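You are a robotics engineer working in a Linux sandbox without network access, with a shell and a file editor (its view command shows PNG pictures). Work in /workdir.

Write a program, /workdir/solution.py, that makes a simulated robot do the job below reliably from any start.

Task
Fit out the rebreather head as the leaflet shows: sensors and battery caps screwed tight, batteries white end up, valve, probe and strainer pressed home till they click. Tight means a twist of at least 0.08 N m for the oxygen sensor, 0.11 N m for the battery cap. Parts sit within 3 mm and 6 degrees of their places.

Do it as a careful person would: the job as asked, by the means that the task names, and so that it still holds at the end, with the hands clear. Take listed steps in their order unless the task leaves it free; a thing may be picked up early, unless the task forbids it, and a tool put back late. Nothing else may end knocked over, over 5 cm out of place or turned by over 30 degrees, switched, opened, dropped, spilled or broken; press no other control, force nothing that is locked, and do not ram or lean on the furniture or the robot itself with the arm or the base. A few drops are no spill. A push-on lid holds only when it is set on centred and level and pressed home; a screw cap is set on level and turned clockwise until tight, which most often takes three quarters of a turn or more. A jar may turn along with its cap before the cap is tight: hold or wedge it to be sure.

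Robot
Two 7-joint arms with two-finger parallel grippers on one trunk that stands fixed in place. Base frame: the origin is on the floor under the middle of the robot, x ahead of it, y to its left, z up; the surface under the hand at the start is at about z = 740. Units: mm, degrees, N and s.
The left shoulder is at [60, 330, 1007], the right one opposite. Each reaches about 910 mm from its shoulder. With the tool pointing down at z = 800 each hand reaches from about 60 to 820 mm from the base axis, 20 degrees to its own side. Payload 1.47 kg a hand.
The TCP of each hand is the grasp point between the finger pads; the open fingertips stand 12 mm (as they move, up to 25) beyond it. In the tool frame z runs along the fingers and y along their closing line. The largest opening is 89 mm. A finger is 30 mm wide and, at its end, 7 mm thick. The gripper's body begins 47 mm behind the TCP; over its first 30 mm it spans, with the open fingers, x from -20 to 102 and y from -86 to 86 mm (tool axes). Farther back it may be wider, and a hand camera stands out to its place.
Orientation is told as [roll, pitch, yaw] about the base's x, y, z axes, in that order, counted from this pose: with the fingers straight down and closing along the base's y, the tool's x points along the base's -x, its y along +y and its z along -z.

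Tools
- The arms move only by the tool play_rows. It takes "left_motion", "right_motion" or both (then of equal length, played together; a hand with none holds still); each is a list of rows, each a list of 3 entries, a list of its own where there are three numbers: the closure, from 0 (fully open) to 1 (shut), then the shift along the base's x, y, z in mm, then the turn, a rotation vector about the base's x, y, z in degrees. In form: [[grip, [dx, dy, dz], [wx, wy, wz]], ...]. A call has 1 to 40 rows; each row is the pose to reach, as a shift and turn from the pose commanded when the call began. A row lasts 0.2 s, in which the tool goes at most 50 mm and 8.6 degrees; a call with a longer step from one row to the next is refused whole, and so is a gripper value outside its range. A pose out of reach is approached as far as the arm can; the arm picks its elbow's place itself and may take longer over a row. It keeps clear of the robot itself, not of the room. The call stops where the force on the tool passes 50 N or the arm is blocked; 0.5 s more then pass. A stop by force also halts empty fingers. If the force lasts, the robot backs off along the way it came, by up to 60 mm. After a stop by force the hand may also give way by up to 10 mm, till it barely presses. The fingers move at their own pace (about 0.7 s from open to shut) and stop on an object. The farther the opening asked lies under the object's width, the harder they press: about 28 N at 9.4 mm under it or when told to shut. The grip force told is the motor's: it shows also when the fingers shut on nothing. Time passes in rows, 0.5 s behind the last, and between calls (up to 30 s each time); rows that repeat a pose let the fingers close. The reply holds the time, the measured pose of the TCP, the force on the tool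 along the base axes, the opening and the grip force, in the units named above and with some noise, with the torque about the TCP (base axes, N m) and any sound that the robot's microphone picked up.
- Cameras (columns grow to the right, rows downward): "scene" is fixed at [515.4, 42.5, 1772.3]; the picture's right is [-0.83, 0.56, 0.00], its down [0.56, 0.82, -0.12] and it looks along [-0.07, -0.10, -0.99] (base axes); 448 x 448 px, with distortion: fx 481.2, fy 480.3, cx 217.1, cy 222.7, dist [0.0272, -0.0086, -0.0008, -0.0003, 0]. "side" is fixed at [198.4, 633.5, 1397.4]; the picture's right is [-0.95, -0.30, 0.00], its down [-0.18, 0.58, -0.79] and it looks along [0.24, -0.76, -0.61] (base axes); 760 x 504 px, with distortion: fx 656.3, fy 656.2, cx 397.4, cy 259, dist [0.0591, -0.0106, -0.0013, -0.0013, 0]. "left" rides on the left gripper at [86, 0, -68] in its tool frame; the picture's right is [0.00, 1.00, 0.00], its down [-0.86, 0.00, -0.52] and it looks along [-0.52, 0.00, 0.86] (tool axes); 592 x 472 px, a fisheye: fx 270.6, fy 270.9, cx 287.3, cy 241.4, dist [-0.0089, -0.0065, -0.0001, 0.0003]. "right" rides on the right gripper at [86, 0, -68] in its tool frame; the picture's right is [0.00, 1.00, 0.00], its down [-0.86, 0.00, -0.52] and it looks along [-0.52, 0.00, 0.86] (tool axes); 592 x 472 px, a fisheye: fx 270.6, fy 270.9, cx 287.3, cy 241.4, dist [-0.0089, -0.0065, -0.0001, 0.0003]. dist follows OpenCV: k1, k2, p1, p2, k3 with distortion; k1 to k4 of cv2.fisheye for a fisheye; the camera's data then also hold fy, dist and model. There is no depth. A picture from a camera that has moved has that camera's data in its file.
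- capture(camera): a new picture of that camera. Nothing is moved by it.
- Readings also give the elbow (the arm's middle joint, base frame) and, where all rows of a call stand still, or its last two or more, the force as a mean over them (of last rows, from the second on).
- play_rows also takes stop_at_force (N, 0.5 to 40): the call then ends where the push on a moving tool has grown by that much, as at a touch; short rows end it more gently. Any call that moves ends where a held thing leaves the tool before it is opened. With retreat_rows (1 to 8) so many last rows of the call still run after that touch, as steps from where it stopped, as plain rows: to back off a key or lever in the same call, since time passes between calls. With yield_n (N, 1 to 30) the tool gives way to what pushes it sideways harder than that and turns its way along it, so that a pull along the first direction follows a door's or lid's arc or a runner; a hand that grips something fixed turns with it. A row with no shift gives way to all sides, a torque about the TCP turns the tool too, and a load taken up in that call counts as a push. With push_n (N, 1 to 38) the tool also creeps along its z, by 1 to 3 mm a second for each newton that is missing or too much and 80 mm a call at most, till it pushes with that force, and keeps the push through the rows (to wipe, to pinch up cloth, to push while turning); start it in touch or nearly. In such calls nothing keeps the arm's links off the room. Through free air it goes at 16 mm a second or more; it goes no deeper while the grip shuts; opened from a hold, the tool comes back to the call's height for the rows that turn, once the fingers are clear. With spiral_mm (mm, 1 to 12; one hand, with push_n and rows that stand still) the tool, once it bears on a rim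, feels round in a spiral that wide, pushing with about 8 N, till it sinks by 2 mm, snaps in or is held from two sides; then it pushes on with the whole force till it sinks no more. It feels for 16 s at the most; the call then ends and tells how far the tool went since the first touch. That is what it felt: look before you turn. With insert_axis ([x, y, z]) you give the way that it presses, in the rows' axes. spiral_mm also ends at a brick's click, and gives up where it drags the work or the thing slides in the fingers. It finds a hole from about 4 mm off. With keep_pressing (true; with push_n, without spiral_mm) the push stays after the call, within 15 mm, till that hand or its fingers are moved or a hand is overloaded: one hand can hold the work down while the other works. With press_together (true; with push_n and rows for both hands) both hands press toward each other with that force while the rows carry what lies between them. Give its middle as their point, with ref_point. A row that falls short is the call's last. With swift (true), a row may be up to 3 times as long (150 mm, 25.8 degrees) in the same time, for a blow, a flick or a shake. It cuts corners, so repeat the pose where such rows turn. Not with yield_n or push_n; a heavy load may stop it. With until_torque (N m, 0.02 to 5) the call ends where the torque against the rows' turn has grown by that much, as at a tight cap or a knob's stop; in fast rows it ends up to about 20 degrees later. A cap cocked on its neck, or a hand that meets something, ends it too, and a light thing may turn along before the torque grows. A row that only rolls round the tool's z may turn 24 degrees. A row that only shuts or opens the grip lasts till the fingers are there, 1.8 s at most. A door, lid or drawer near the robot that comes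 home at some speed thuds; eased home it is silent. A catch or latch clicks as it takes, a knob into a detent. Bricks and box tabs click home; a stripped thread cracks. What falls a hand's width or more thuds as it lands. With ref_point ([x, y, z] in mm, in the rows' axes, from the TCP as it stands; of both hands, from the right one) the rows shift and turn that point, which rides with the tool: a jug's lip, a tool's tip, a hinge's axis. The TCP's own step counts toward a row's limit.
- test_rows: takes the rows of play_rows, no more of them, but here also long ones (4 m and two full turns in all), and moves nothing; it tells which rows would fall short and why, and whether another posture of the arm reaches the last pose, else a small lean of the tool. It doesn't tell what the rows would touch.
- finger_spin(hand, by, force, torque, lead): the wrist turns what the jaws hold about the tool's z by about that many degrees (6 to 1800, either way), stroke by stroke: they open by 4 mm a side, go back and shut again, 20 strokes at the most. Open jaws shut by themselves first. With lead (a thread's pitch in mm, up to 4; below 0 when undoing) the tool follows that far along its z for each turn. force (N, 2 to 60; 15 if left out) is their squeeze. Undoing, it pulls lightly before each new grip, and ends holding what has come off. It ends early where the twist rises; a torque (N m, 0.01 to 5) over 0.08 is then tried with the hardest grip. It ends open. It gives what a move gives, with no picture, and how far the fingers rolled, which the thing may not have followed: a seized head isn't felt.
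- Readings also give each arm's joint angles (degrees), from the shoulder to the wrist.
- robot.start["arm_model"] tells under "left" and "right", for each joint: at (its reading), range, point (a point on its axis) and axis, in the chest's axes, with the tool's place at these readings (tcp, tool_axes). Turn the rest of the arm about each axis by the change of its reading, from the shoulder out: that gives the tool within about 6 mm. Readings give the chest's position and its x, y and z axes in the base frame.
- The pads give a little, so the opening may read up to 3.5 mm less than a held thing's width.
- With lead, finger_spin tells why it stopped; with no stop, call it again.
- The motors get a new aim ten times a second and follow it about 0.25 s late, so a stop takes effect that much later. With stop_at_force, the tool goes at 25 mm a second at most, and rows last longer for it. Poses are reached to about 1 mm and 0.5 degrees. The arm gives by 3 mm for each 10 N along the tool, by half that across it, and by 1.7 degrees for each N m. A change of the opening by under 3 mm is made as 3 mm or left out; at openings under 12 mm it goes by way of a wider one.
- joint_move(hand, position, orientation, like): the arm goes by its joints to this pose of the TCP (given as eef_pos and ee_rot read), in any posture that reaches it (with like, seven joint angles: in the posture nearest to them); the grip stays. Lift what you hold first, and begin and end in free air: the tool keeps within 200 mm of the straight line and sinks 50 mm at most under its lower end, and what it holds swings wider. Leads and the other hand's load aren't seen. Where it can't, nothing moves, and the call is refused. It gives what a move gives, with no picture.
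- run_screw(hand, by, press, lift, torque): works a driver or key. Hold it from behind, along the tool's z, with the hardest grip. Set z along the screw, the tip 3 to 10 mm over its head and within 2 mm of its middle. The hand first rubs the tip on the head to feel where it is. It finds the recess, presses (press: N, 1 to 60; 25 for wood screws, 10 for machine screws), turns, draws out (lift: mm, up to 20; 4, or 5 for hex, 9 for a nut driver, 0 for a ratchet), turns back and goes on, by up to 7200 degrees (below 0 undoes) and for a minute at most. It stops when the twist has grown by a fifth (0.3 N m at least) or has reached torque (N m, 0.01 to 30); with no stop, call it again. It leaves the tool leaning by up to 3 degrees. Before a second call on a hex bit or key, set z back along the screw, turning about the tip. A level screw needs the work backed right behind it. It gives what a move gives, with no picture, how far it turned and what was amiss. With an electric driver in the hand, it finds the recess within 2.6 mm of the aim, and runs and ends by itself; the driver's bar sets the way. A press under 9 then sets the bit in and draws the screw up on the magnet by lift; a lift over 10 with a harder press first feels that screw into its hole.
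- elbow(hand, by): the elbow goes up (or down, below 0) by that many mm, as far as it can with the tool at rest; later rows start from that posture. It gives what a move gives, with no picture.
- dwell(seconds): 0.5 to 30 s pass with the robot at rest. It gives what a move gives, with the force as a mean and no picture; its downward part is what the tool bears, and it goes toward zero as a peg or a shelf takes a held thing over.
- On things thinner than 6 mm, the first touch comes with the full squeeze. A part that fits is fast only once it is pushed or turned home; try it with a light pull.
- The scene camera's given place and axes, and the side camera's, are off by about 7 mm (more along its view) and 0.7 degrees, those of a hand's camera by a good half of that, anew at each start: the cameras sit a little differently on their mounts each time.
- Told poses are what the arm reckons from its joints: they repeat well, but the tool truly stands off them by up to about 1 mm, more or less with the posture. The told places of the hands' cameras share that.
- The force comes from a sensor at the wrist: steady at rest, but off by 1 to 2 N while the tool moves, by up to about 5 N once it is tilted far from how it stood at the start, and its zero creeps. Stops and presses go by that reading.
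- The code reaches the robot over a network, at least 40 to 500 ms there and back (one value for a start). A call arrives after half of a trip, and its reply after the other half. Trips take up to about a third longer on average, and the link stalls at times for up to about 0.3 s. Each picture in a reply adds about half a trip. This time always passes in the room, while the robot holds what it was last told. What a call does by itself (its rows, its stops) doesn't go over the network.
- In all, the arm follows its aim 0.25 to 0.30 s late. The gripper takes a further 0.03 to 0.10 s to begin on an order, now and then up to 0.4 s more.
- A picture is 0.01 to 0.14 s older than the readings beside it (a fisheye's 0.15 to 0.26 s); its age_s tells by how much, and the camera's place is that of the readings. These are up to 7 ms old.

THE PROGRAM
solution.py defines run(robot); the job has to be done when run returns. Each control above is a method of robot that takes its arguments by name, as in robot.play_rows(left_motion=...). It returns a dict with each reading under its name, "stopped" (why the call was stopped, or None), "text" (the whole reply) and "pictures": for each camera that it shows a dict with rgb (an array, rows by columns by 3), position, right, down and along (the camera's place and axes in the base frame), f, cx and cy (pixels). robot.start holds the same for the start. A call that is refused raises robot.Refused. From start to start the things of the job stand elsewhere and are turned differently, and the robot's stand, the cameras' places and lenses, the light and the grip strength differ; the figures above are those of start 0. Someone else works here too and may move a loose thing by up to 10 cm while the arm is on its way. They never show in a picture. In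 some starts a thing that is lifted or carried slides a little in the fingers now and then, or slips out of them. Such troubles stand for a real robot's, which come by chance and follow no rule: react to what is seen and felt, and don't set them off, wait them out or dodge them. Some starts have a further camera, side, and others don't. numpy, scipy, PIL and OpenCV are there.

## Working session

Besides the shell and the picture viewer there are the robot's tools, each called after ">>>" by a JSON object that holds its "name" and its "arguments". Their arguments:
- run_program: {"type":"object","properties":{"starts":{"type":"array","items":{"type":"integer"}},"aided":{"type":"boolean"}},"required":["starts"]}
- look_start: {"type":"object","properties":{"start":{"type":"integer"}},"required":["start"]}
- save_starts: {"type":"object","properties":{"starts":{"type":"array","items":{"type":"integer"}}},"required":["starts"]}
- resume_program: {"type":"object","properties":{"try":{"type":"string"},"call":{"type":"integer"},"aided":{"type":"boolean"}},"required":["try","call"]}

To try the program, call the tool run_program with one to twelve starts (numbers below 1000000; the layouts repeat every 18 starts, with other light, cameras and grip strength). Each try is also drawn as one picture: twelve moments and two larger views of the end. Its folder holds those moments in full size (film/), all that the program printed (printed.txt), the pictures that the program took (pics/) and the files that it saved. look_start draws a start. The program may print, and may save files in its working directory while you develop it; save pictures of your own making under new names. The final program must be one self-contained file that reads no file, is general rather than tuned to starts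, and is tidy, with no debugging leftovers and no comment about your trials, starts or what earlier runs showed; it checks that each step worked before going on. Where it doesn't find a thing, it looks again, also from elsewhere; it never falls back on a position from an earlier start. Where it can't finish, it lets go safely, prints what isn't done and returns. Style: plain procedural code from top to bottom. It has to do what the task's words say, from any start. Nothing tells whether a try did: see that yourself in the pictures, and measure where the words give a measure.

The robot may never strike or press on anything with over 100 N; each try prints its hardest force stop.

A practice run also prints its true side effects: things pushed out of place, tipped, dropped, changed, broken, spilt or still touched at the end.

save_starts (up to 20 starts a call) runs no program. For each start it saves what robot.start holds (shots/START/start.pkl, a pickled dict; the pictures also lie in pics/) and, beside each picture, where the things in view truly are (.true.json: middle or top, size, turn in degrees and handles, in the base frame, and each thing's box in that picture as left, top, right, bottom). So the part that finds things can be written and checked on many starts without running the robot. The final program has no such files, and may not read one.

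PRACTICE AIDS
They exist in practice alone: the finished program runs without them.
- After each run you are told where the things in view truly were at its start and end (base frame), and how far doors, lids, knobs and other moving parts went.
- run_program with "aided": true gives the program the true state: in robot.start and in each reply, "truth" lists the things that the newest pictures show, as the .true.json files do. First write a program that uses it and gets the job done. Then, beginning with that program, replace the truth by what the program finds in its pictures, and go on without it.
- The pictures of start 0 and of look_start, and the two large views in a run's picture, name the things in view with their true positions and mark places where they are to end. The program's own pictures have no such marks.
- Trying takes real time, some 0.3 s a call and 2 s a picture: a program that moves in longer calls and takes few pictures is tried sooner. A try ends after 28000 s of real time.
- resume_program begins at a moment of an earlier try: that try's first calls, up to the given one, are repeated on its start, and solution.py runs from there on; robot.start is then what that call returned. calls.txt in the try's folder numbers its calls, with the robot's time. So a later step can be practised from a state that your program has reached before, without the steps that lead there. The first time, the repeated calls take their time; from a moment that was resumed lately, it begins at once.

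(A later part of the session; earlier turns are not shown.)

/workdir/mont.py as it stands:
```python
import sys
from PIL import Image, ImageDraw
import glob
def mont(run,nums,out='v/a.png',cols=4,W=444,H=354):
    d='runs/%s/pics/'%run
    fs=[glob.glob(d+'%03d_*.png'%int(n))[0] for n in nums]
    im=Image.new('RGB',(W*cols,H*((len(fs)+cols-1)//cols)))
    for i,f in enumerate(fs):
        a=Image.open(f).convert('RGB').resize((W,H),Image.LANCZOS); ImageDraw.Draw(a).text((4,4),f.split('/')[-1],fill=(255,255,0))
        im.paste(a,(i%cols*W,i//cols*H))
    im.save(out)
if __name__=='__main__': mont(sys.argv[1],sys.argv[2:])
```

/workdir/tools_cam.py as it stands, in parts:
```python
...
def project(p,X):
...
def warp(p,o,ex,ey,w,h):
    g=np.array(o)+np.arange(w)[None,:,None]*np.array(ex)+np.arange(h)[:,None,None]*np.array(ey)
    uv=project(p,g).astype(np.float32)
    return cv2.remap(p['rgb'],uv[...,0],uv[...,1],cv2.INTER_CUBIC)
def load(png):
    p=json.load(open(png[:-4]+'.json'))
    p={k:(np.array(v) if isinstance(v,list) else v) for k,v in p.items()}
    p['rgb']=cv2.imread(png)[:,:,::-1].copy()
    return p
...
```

```bash
cd /workdir && sed -n 1780,2097p solution.py
```

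```text
    start = tool(hand)
    stopped = move(hand, *pose, step=5, rest=1, stop_at_force=5)
    if not (stopped and length(tool(hand)[0] - pose[0]) > 2.5):
        opening = width(hand)
        set_opening(hand, 0)
        if -4.2 < width(hand) - hold["width"] < 2.5:
            world["held"][hand] = in_frame(in_base(hold, *pose), *tool(hand))
            world["held"][hand]["position"][1] = hold["position"][1]
            return
        set_opening(hand, opening)
    world["failed"].append((hand, *pose))
    move(hand, *start)
    raise Setback(f"the {hand} hand missed the {hold['kind']}")


def release(hand, gap=RELEASE_GAP):
    set_opening(hand, world["held"].pop(hand)["width"] + gap)


def pick(hand, part, holds):
    """Takes a part up, unless a close look shows that none of the holds will do."""
    make_way(hand)
    _, hold, pose, gap = best_grasp(hand, part, holds)
    set_opening(hand, hold["width"] + gap, wait=False)
    inspect(hand, part, pose)
    _, hold, pose, gap = best_grasp(hand, part, holds)
    if hold is None:
        return False
    set_opening(hand, hold["width"] + gap, wait=False)
    travel({hand: backed_off(pose, APPROACH)})
    close_on(hand, hold, pose)
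    world["loose"] = [p for p in world["loose"] if p is not part]
    lift = UP if part["axes"][2, 2] > 0.7 else -pose[1][:, 2]
    shift_by(hand, 25 * lift, step=12)
    return True


def hand_over(giver, taken):
    """Passes a part from a side hold to the other hand, which takes it by the top."""
    taker = other(giver)
    giving, taking, spin = meeting(giver, taken)
    set_opening(taker, taken["width"] + TAKING_GAP, wait=False)
    travel({giver: giving})
    travel({taker: backed_off(taking, APPROACH + 15)})
    follow_side_hold(giver, [look(hand) for hand in HANDS])
    hold, pose = deepest_taking(world["held"][giver], taken, spin)
    if hold is None:
        raise Setback(f"the {taken['kind']} lies badly in the {giver} hand")
    position, axes = tool(giver)
    taking = position + axes @ pose[0], axes @ pose[1]
    move(taker, *backed_off(taking, 30))
    close_on(taker, hold, taking)
    release(giver, TAKING_GAP)
    move(giver, *backed_off(tool(giver), 60))
    return taker


def put_down(hand):
    """Sets a held part down on a free spot."""
    make_way(hand)
    pose = parking(hand)
    travel({hand: (pose[0] + 20 * UP, pose[1])})
    move(hand, pose[0] - 13 * UP, step=4, stop_at_force=3)
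    world["loose"].append(dict(in_base(world["held"][hand], *tool(hand)), parked=True))
    release(hand)
    move(hand, *backed_off(tool(hand), APPROACH))


def free_hands():
    for hand in list(world["held"]):
        put_down(hand)


def carry_off(part):
    """Takes a part to a free spot; returns whether a hand could get at it."""
    holds = carrying_holds(part["kind"])
    cost, hand = min((best_grasp(hand, part, holds)[0], hand) for hand in HANDS)
    if cost < np.inf and pick(hand, part, holds):
        put_down(hand)
    return cost < np.inf


def secure():
    """A part that lies aslant over an edge may roll away, so it is laid on the board at once."""
    for part in world["loose"]:
        if 0.25 < abs(part["axes"][2, 2]) < 0.75:
            carry_off(part)


def rearrange(wanted):
    """Takes one of some parts that cannot be had as they lie, or else a neighbour, to a free spot."""
    gaps = [min(distance_to(solids([part], head=False), middle(w)) for w in wanted) for part in world["loose"]]
    gaps = np.add(gaps, [60 * ("parked" in part) for part in world["loose"]])
    if not any(carry_off(part) for part in [world["loose"][i] for i in np.argsort(gaps) if gaps[i] < 70]):
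        raise Setback(f"the {wanted[0]['kind']} is out of reach")


def fetch(place):
    """Brings a part for a place into a hand that can set it in; returns that hand."""
    kind = PLACES[place][0]
    for _ in range(5):
        wanted = [part for part in world["loose"] if part["kind"] == kind]
        if not wanted:
            raise Setback(f"no {kind} is to be seen")
        cost, *way = plan(wanted, ways_to(place))
        if cost == np.inf:
            rearrange(wanted)
            continue
        part, hand, holds, taken = way
        if pick(hand, part, holds):
            return hand_over(hand, taken) if taken else hand
    raise Setback(f"no {kind} can be taken")


def foot_level(hand):
    return in_base(world["held"][hand], *tool(hand))["position"][2] - world["head"][2]


def pose_over(hand, place, level):
    """The pose nearest to the present one that has the held part upright over its place."""
    hold, target, axes = world["held"][hand], at_place(place, level), tool(hand)[1]
    if hold["kind"] == "bar":
        return tool_pose(target, hold)
    axes = turn(swing(axes @ hold["axes"][:, 2], UP)) @ axes
    return target["position"] - axes @ hold["position"], axes


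def line_up(hand, place):
    """Looks at the head and at the held part, and brings the part just over its socket."""
    for level in (PLACES[place][2] + 14, PLACES[place][2] + 5):
        view = look(hand)
        track_head(view)
        follow_top_hold(view)
        move(hand, *pose_over(hand, place, level), step=12, rest=3)


def feel_for_hole(hand, place):
    """From a touch on the rim, searches for the hole; or, if the touch came at the wrong height, corrects the hold."""
    hold, excess = world["held"][hand], foot_level(hand) - PLACES[place][2]
    if abs(excess) < 2.7:
        zero = load(hand)
        stay(hand, 2, push_n=8, spiral_mm=3, insert_axis=[0, 0, -1])
        shift_by(hand, ARM_GIVE * (load(hand) - zero) * UP, rest=2)
    elif abs(excess) < 8:
        sight = hold["position"] - world["mount"][hand][0]
        hold["position"] = hold["position"] - excess * sight / (sight @ hold["axes"][:, 2])


def set_in(hand, place):
    """Lowers the held part into its socket and pushes it to its seat."""
    kind, _, rim, seat, _ = PLACES[place]
    make_way(hand)
    cost, _, pose, _ = best_placing(hand, place, dict(world["held"][hand], cost=0))
    if cost == np.inf:
        raise Setback(f"the {kind} cannot be set in as it is held")
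    travel({hand: hover(hand, pose[0] + (rim - seat + 25) * UP, pose[1])})
    inside = rim - min(0.5 * (rim - seat), 4)
    for _ in range(4):
        line_up(hand, place)
        spot, axes = pose_over(hand, place, seat - 8)
        move(hand, spot, axes, step=2.5, stop_at_force=4)
        if foot_level(hand) > seat + 2:
            press(hand, spot, 10 if kind in PRESSES else 5, foot_level(hand) - seat)
        if foot_level(hand) > inside:
            feel_for_hole(hand, place)
        if seat - 4 < foot_level(hand) < inside:
            if not clicked() and (kind in PRESSES or foot_level(hand) > seat + 2):
                press(hand, spot, 24 if kind in PRESSES else 8, foot_level(hand) - seat + 3)
            if foot_level(hand) < seat + (8 if kind in PRESSES else 4):
                world["fitted"][place] = seat
                return
        shift_by(hand, (rim + 20 - foot_level(hand)) * UP, step=12, rest=3)
    raise Setback(f"the {kind} did not go into its socket")


def let_go(hand):
    release(hand)
    shift_by(hand, 30 * UP, step=15, rest=3)


def upright_holds(kind):
    """Holds along a part's axis; one that leans a little reaches farther."""
    return [dict(hold, cost=10 * hold["cost"]) for hold in top_holds(kind, (0, 1, -1, 2, -2))]


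def screw_tight(hand, place):
    """Takes a part that is set in along its axis and turns it until it is tight."""
    kind, _, _, seat, home = PLACES[place]
    part = at_place(place, world["fitted"][place])
    options = {h: cheapest(h, part, upright_holds(kind), obstacles(middle(part), part), (12,), 10) for h in HANDS}
    hand = min(HANDS, key=lambda h: options[h][0] - 2 * (h == hand))
    cost, hold, pose, gap = options[hand]
    if cost == np.inf:
        raise Setback(f"no hand reaches the {kind} from above")
    make_way(hand)
    set_opening(hand, hold["width"] + gap, wait=False)
    travel({hand: eased(hand, *backed_off(pose, 30), limit=648)})
    track_head(look(hand))
    position = pose[0] + at_place(place, world["fitted"][place])["position"] - part["position"]
    if move(hand, position, pose[1], step=5, rest=1, stop_at_force=5):
        shift_by(hand, 30 * UP)
        raise Setback(f"the {kind} is not where it was set in")
    for _ in range(4):
        reply = send("finger_spin", hand=hand, by=1800, torque=TORQUES[kind], lead=THREAD_LEAD)
        world["turned"][place] += abs(reply.get("fingers rolled", 0))
        if reply["stopped"]:
            break
    set_opening(hand, hold["width"] + gap, wait=False)
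    move(hand, *eased(hand, *backed_off(tool(hand), 30), limit=648), step=15, rest=3)
    if "torque asked for" not in (reply["stopped"] or ""):
        raise Setback(f"the {kind} did not come tight")
    if world["turned"][place] < 180 * (seat - home) / THREAD_LEAD:
        raise Setback(f"the {kind} jammed before it was half way down its thread")
    world["fitted"][place] = home
    return hand


def press_home(hand, place):
    """Presses a part that is set in with the tips of the shut fingers until it clicks."""
    kind = PLACES[place][0]
    part = at_place(place, PLACES[place][4])
    pushers = [axial_hold(kind, pitch, height(kind), 0, abs(pitch) / 5) for pitch in (0, 5, -5, 10, -10)]
    beyond = fingertip(0) - fingertip(GRIPS[kind][2]) + 8
    pushers = [dict(pusher, width=0, position=pusher["position"] + beyond * UP) for pusher in pushers]
    options = {h: cheapest(h, part, pushers, obstacles(middle(part)), (0,), 15) for h in HANDS}
    hand = min(HANDS, key=lambda h: options[h][0] - 2 * (h == hand))
    cost, _, pose, _ = options[hand]
    if cost == np.inf:
        raise Setback(f"no hand reaches the {kind} from above")
    make_way(hand)
    travel({hand: (pose[0] + 15 * UP, pose[1])})
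    track_head(look(hand))
    set_opening(hand, 0)
    position = pose[0] + at_place(place, PLACES[place][4])["position"] - part["position"]
    move(hand, position + 8 * UP, pose[1])
    move(hand, position - 5 * UP, step=2.5, stop_at_force=3)
    at_its_stop = press(hand, position, 34, 12) > 34 and abs(tool(hand)[0][2] - position[2] + 8) < 1.6
    move(hand, position + 12 * UP, pose[1])
    set_opening(hand, 50, wait=False)
    move(hand, position + 20 * UP, rest=3)
    if not (clicked() or at_its_stop):
        raise Setback(f"the {kind} did not click")
    return hand


def fill(place):
    """Sets a part into its place unless it is there, makes it fast, and sees that it is right."""
    kind, hand = PLACES[place][0], None
    if place not in world["fitted"]:
        hand = fetch(place)
        set_in(hand, place)
        let_go(hand)
    if kind in TORQUES:
        hand = screw_tight(hand, place)
    if kind in PRESSES and not clicked():
        hand = press_home(hand, place)
    if hand:
        view = look(hand)
        track_head(view)
        if not seen_in_place(place, [view]):
            raise Setback(f"the {kind} is not seen in its place")


def first_try(place):
    secure()
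    fill(place)


def further_try(place):
    """After a setback, the table is looked over anew."""
    free_hands()
    survey(place)
    fill(place)


def clear_away():
    free_hands()
    for hand in HANDS:
        travel({hand: rest_pose(hand)})


def succeeds(tries, step, *arguments):
    """Tries a step up to so many times; returns whether it got through without a setback."""
    for _ in range(tries):
        try:
            step(*arguments)
            return True
        except Setback as setback:
            print(*arguments, f"({setback})")
    return False


def begin(robot):
    start = robot.start
    world.update(robot=robot, reading=start, sounds=[], loose=[], failed=[], fitted={}, held={})
    world.update(grip={}, commanded={}, shoulder={}, mount={}, gain={}, turned=dict.fromkeys(PLACES, 0))
    for hand in HANDS:
        picture, (position, axes) = start["pictures"][hand], tool(hand)
        camera = np.column_stack([picture[name] for name in ("right", "down", "along")])
        world["mount"][hand] = (picture["position"] - position) @ axes, axes.T @ camera
        world["shoulder"][hand] = np.add(start["chest position"], start["arm_model"][hand]["point"][0])
        world["grip"][hand] = 0.0


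def run(robot):
    begin(robot)
    to_do = list(PLACES)
    has_bearings = succeeds(2, get_bearings)
    while has_bearings and to_do:
        place = to_do[0]
        world["sounds"].clear()
        if not (succeeds(1, first_try, place) or succeeds(RETRIES, further_try, place)):
            break
        to_do.pop(0)
        if "pop" in world["sounds"]:
            to_do[:0] = [pressed for pressed in PRESSES if pressed in world["fitted"] and pressed != place]
    succeeds(3, clear_away)
    print("Not done: " + ", ".join(to_do) if to_do else "The head is fitted out.")
```

```bash
cd /workdir && cat > chk_bat.py <<'E'
import glob,sys,numpy as np,cv2
from tools_cam import *
H={0:(530,-30),1:(580,20),2:(630,-130),3:(580,-80),4:(630,20),5:(630,-80),6:(630,-130),7:(680,-30),8:(580,-30),9:(630,-80),10:(580,20),11:(580,20),12:(630,-30),13:(530,20),14:(530,-130),15:(530,20),16:(580,-80),17:(680,-80)}
tiles=[]
for d in sorted(sum([glob.glob('runs/%s_start*'%r) for r in sys.argv[1:]],[])):
    s=int(d.split('start')[1]); hx,hy=H[s%18]
    fs=[f for f in sorted(glob.glob(d+'/pics/*.png')) if f.endswith(('left.png','right.png'))]
    ps=[load(f) for f in fs]
    for y in (54,-54):
        c=np.array([hx+28,hy+y,855.]); best=None
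        for f,p in zip(fs,ps):
            dist=np.linalg.norm(p['position']-c)
            # the look straight after letting go: the well lies on the hand's axis
            ez=0.857*p['along']-0.515*p['down']; ex=-0.515*p['along']-0.857*p['down']
            tcp=p['position']-86*ex+68*ez
            if np.linalg.norm((tcp-c)[:2])<25 and 5<tcp[2]-c[2]<45:
                im=warp(p,c+[4,4,0],[0,-1,0],[-1,0,0],9,9).reshape(-1,3).mean(0)
                if not im[0]>1.5*im[2]+10: best=(f,p)
        if best is None: t=np.zeros((150,150,3),np.uint8)
        else:
            u,v=project(best[1],c).astype(int); t=cv2.resize(cv2.getRectSubPix(best[1]['rgb'],(100,100),(float(u),float(v)+12)),(150,150),interpolation=cv2.INTER_CUBIC)[:,:,::-1].copy()
            cv2.putText(t,best[0].split('/')[-1][:3],(110,145),0,.4,(0,255,255),1)
        cv2.putText(t,'%d %s'%(s,'L' if y>0 else 'R'),(2,12),0,.45,(0,255,255),1); tiles.append(t)
while len(tiles)%8: tiles.append(np.zeros((150,150,3),np.uint8))
cv2.imwrite('v/bat.png',np.vstack([np.hstack(tiles[i:i+8]) for i in range(0,len(tiles),8)]))
E
python chk_bat.py 025 026
```

```text
(no output)
```

View /workdir/v/bat.png

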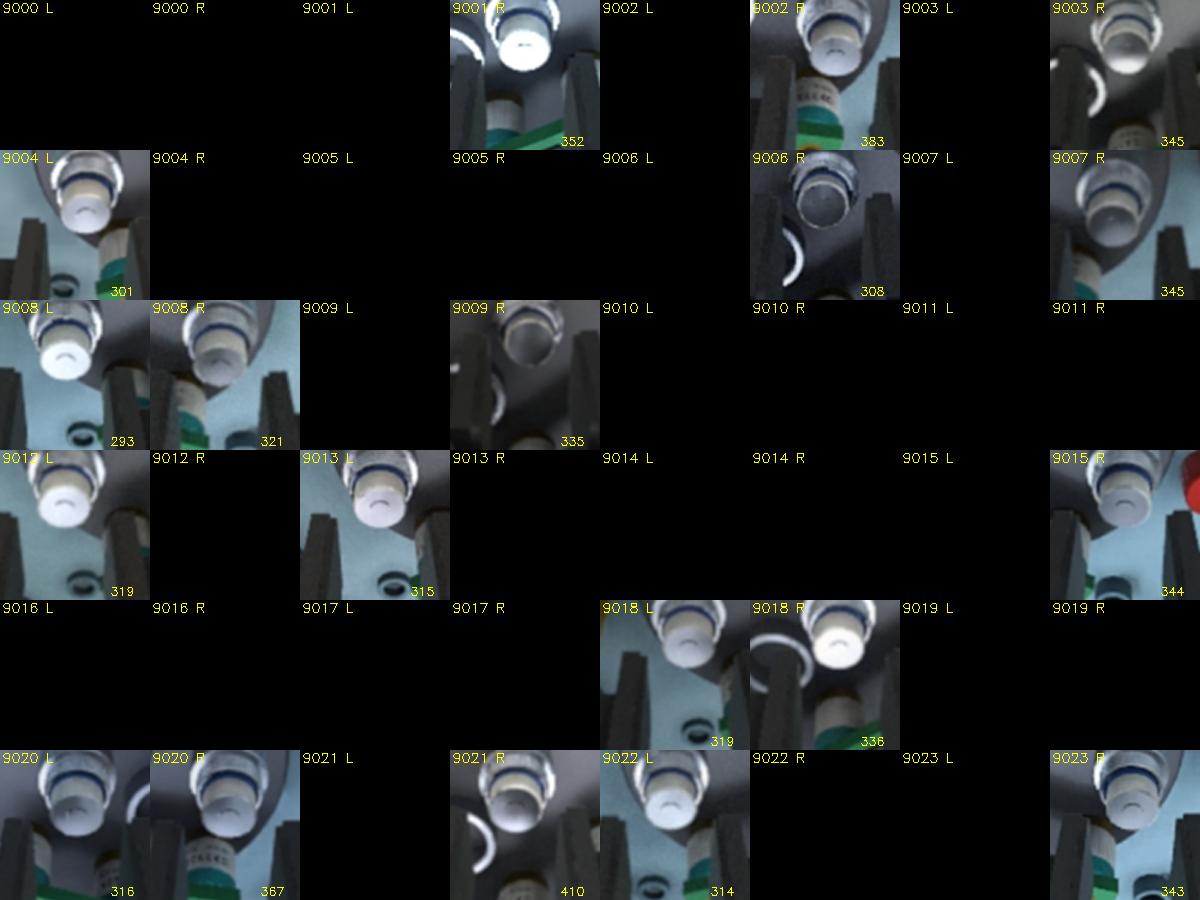

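```bash
cd /workdir && python - <<'E'
import re
s=open('chk_bat.py').read()
s=s.replace("np.linalg.norm((tcp-c)[:2])<25 and 5<tcp[2]-c[2]<45","np.linalg.norm((tcp-c)[:2])<30 and 5<tcp[2]-c[2]<55")
s=s.replace("if not im[0]>1.5*im[2]+10: best=(f,p)","""patch=cv2.getRectSubPix(p['rgb'],(70,70),tuple(map(float,project(p,c)+[0,15]))).astype(float)
                red=((patch[...,0]>1.8*patch[...,1]+12)&(patch[...,0]>1.8*patch[...,2]+12)).mean()
                if red<0.05 and not capped: best=(f,p)
                if red>0.15 and best: capped=True""")
s=s.replace("best=None\n","best=None; capped=False\n")
open('chk_bat.py','w').write(s)
E
python chk_bat.py 025 026
```

```text
(no output)
```

View /workdir/v/bat.png

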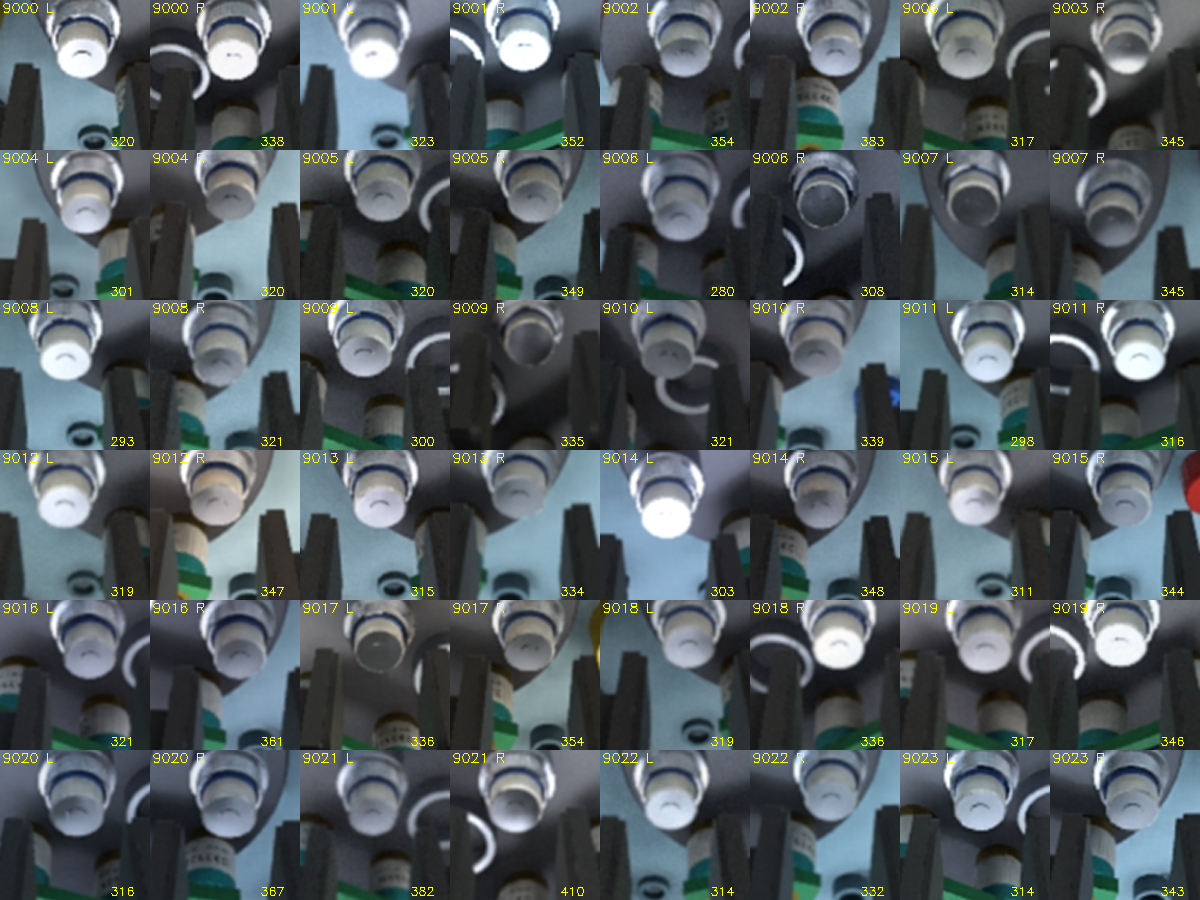

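```bash
cd /workdir && ls runs/026_start9021/pics/*.png | sed 's/.*\///' | tr '\n' ' ' | cut -c1-2500; echo; grep -n -i -E "\b(trial|run [0-9]|start [0-9]|debug|todo|earlier|tried)\b|open\(|pickle|truth|import " solution.py; python -m pyflakes solution.py 2>&1 | head; cmp solution.py sol_025.py && cmp solution.py runs/026_start9021/solution.py && echo same
```

```text
000_left.png 000_right.png 000_scene.png 000_side.png 002_left.png 003_right.png 007_left.png 010_left.png 012_left.png 015_left.png 017_left.png 021_right.png 024_right.png 026_right.png 029_right.png 033_left.png 034_right.png 037_left.png 038_right.png 040_left.png 041_right.png 045_left.png 048_left.png 057_left.png 058_right.png 068_right.png 070_right.png 078_right.png 083_right.png 087_left.png 089_left.png 102_left.png 103_right.png 112_right.png 114_right.png 120_right.png 128_right.png 136_left.png 138_left.png 146_left.png 147_right.png 155_right.png 157_right.png 164_right.png 170_right.png 172_right.png 175_right.png 181_right.png 183_right.png 188_right.png 192_left.png 194_left.png 205_left.png 207_left.png 214_left.png 215_right.png 224_right.png 226_right.png 246_right.png 248_right.png 250_right.png 262_left.png 264_left.png 272_left.png 273_right.png 275_left.png 276_right.png 279_left.png 280_right.png 283_left.png 285_left.png 295_left.png 296_right.png 302_left.png 303_right.png 305_left.png 306_right.png 309_right.png 311_right.png 323_left.png 325_left.png 333_left.png 334_right.png 342_right.png 344_right.png 365_right.png 367_right.png 369_right.png 375_right.png 377_right.png 382_right.png 384_right.png 387_right.png 394_left.png 395_right.png 403_left.png 405_left.png 410_left.png 414_right.png 416_right.png 422_right.png 424_right.png 430_right.png 436_right.png 439_left.png 441_left.png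 443_left.png 446_right.png 448_right.png 451_right.png 457_right.png 459_right.png 465_right.png 470_right.png 473_left.png 475_left.png 481_left.png 483_left.png 488_left.png 490_left.png 492_left.png 498_left.png 500_left.png 506_left.png 509_right.png 511_right.png 517_right.png 519_right.png 529_right.png 

8:import functools
9:import itertools
11:import cv2
12:import numpy as np
13:from scipy.spatial.transform import Rotation
python3.13: No module named pyflakes
same
```

View /workdir/runs/026_start9021/film.png

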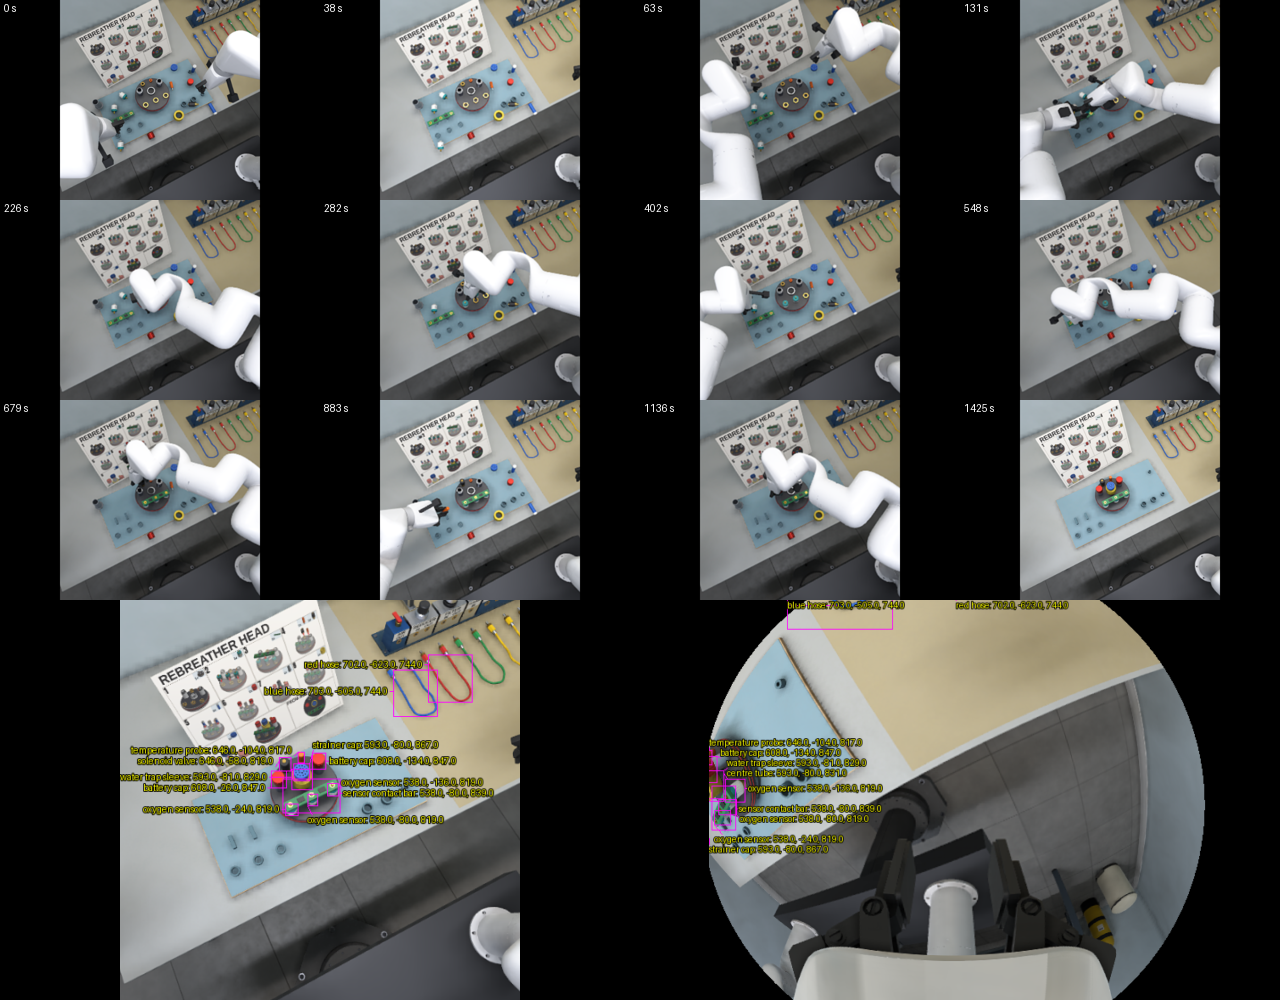

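```bash
cd /workdir && python mont.py 026_start9021 262 264 272 279 283 285 295 296 309 311 323 333 && sed -n 235,315p runs/026_start9021/calls.txt | tr '\n' ';'
```

```text
235 743.8 s play_rows;236 746.1 s play_rows;237 749.5 s play_rows;238 749.6 s capture;239 749.9 s capture;240 752.3 s play_rows;241 752.4 s capture;242 752.7 s capture;243 755.3 s play_rows;244 755.5 s capture;245 755.7 s capture;246 768.3 s play_rows;247 771.1 s play_rows;248 771.2 s capture;249 775.3 s play_rows;250 775.5 s capture;251 781.2 s play_rows;252 783.9 s play_rows;253 785.2 s play_rows;254 786.5 s play_rows;255 790.5 s play_rows;256 795.0 s play_rows;257 797.0 s play_rows;258 800.3 s play_rows;259 800.5 s capture;260 800.8 s capture;261 803.1 s play_rows;262 804.0 s play_rows;263 805.1 s play_rows;264 808.2 s joint_move;265 810.1 s play_rows;266 810.3 s capture;267 810.5 s capture;268 813.1 s play_rows;269 813.3 s capture;270 813.5 s capture;271 827.0 s play_rows;272 830.6 s play_rows;273 830.8 s capture;274 834.8 s play_rows;275 835.0 s capture;276 839.0 s play_rows;277 841.9 s play_rows;278 843.5 s play_rows;279 844.8 s play_rows;280 851.1 s play_rows;281 853.4 s play_rows;282 854.5 s play_rows;283 855.6 s play_rows;284 861.4 s play_rows;285 865.1 s play_rows;286 865.3 s capture;287 869.3 s play_rows;288 869.5 s capture;289 873.3 s play_rows;290 876.4 s play_rows;291 877.6 s play_rows;292 879.0 s play_rows;293 883.4 s play_rows;294 887.2 s play_rows;295 887.3 s capture;296 887.6 s capture;297 889.0 s play_rows;298 891.3 s play_rows;299 892.4 s play_rows;300 893.7 s play_rows;301 895.0 s play_rows;302 898.7 s play_rows;303 901.2 s play_rows;304 901.4 s capture;305 903.9 s play_rows;306 904.0 s capture;307 905.9 s play_rows;308 907.6 s play_rows;309 908.9 s play_rows;310 910.2 s play_rows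;311 911.5 s play_rows;312 912.7 s play_rows;313 914.5 s play_rows;314 921.2 s play_rows;315 923.3 s play_rows;
```

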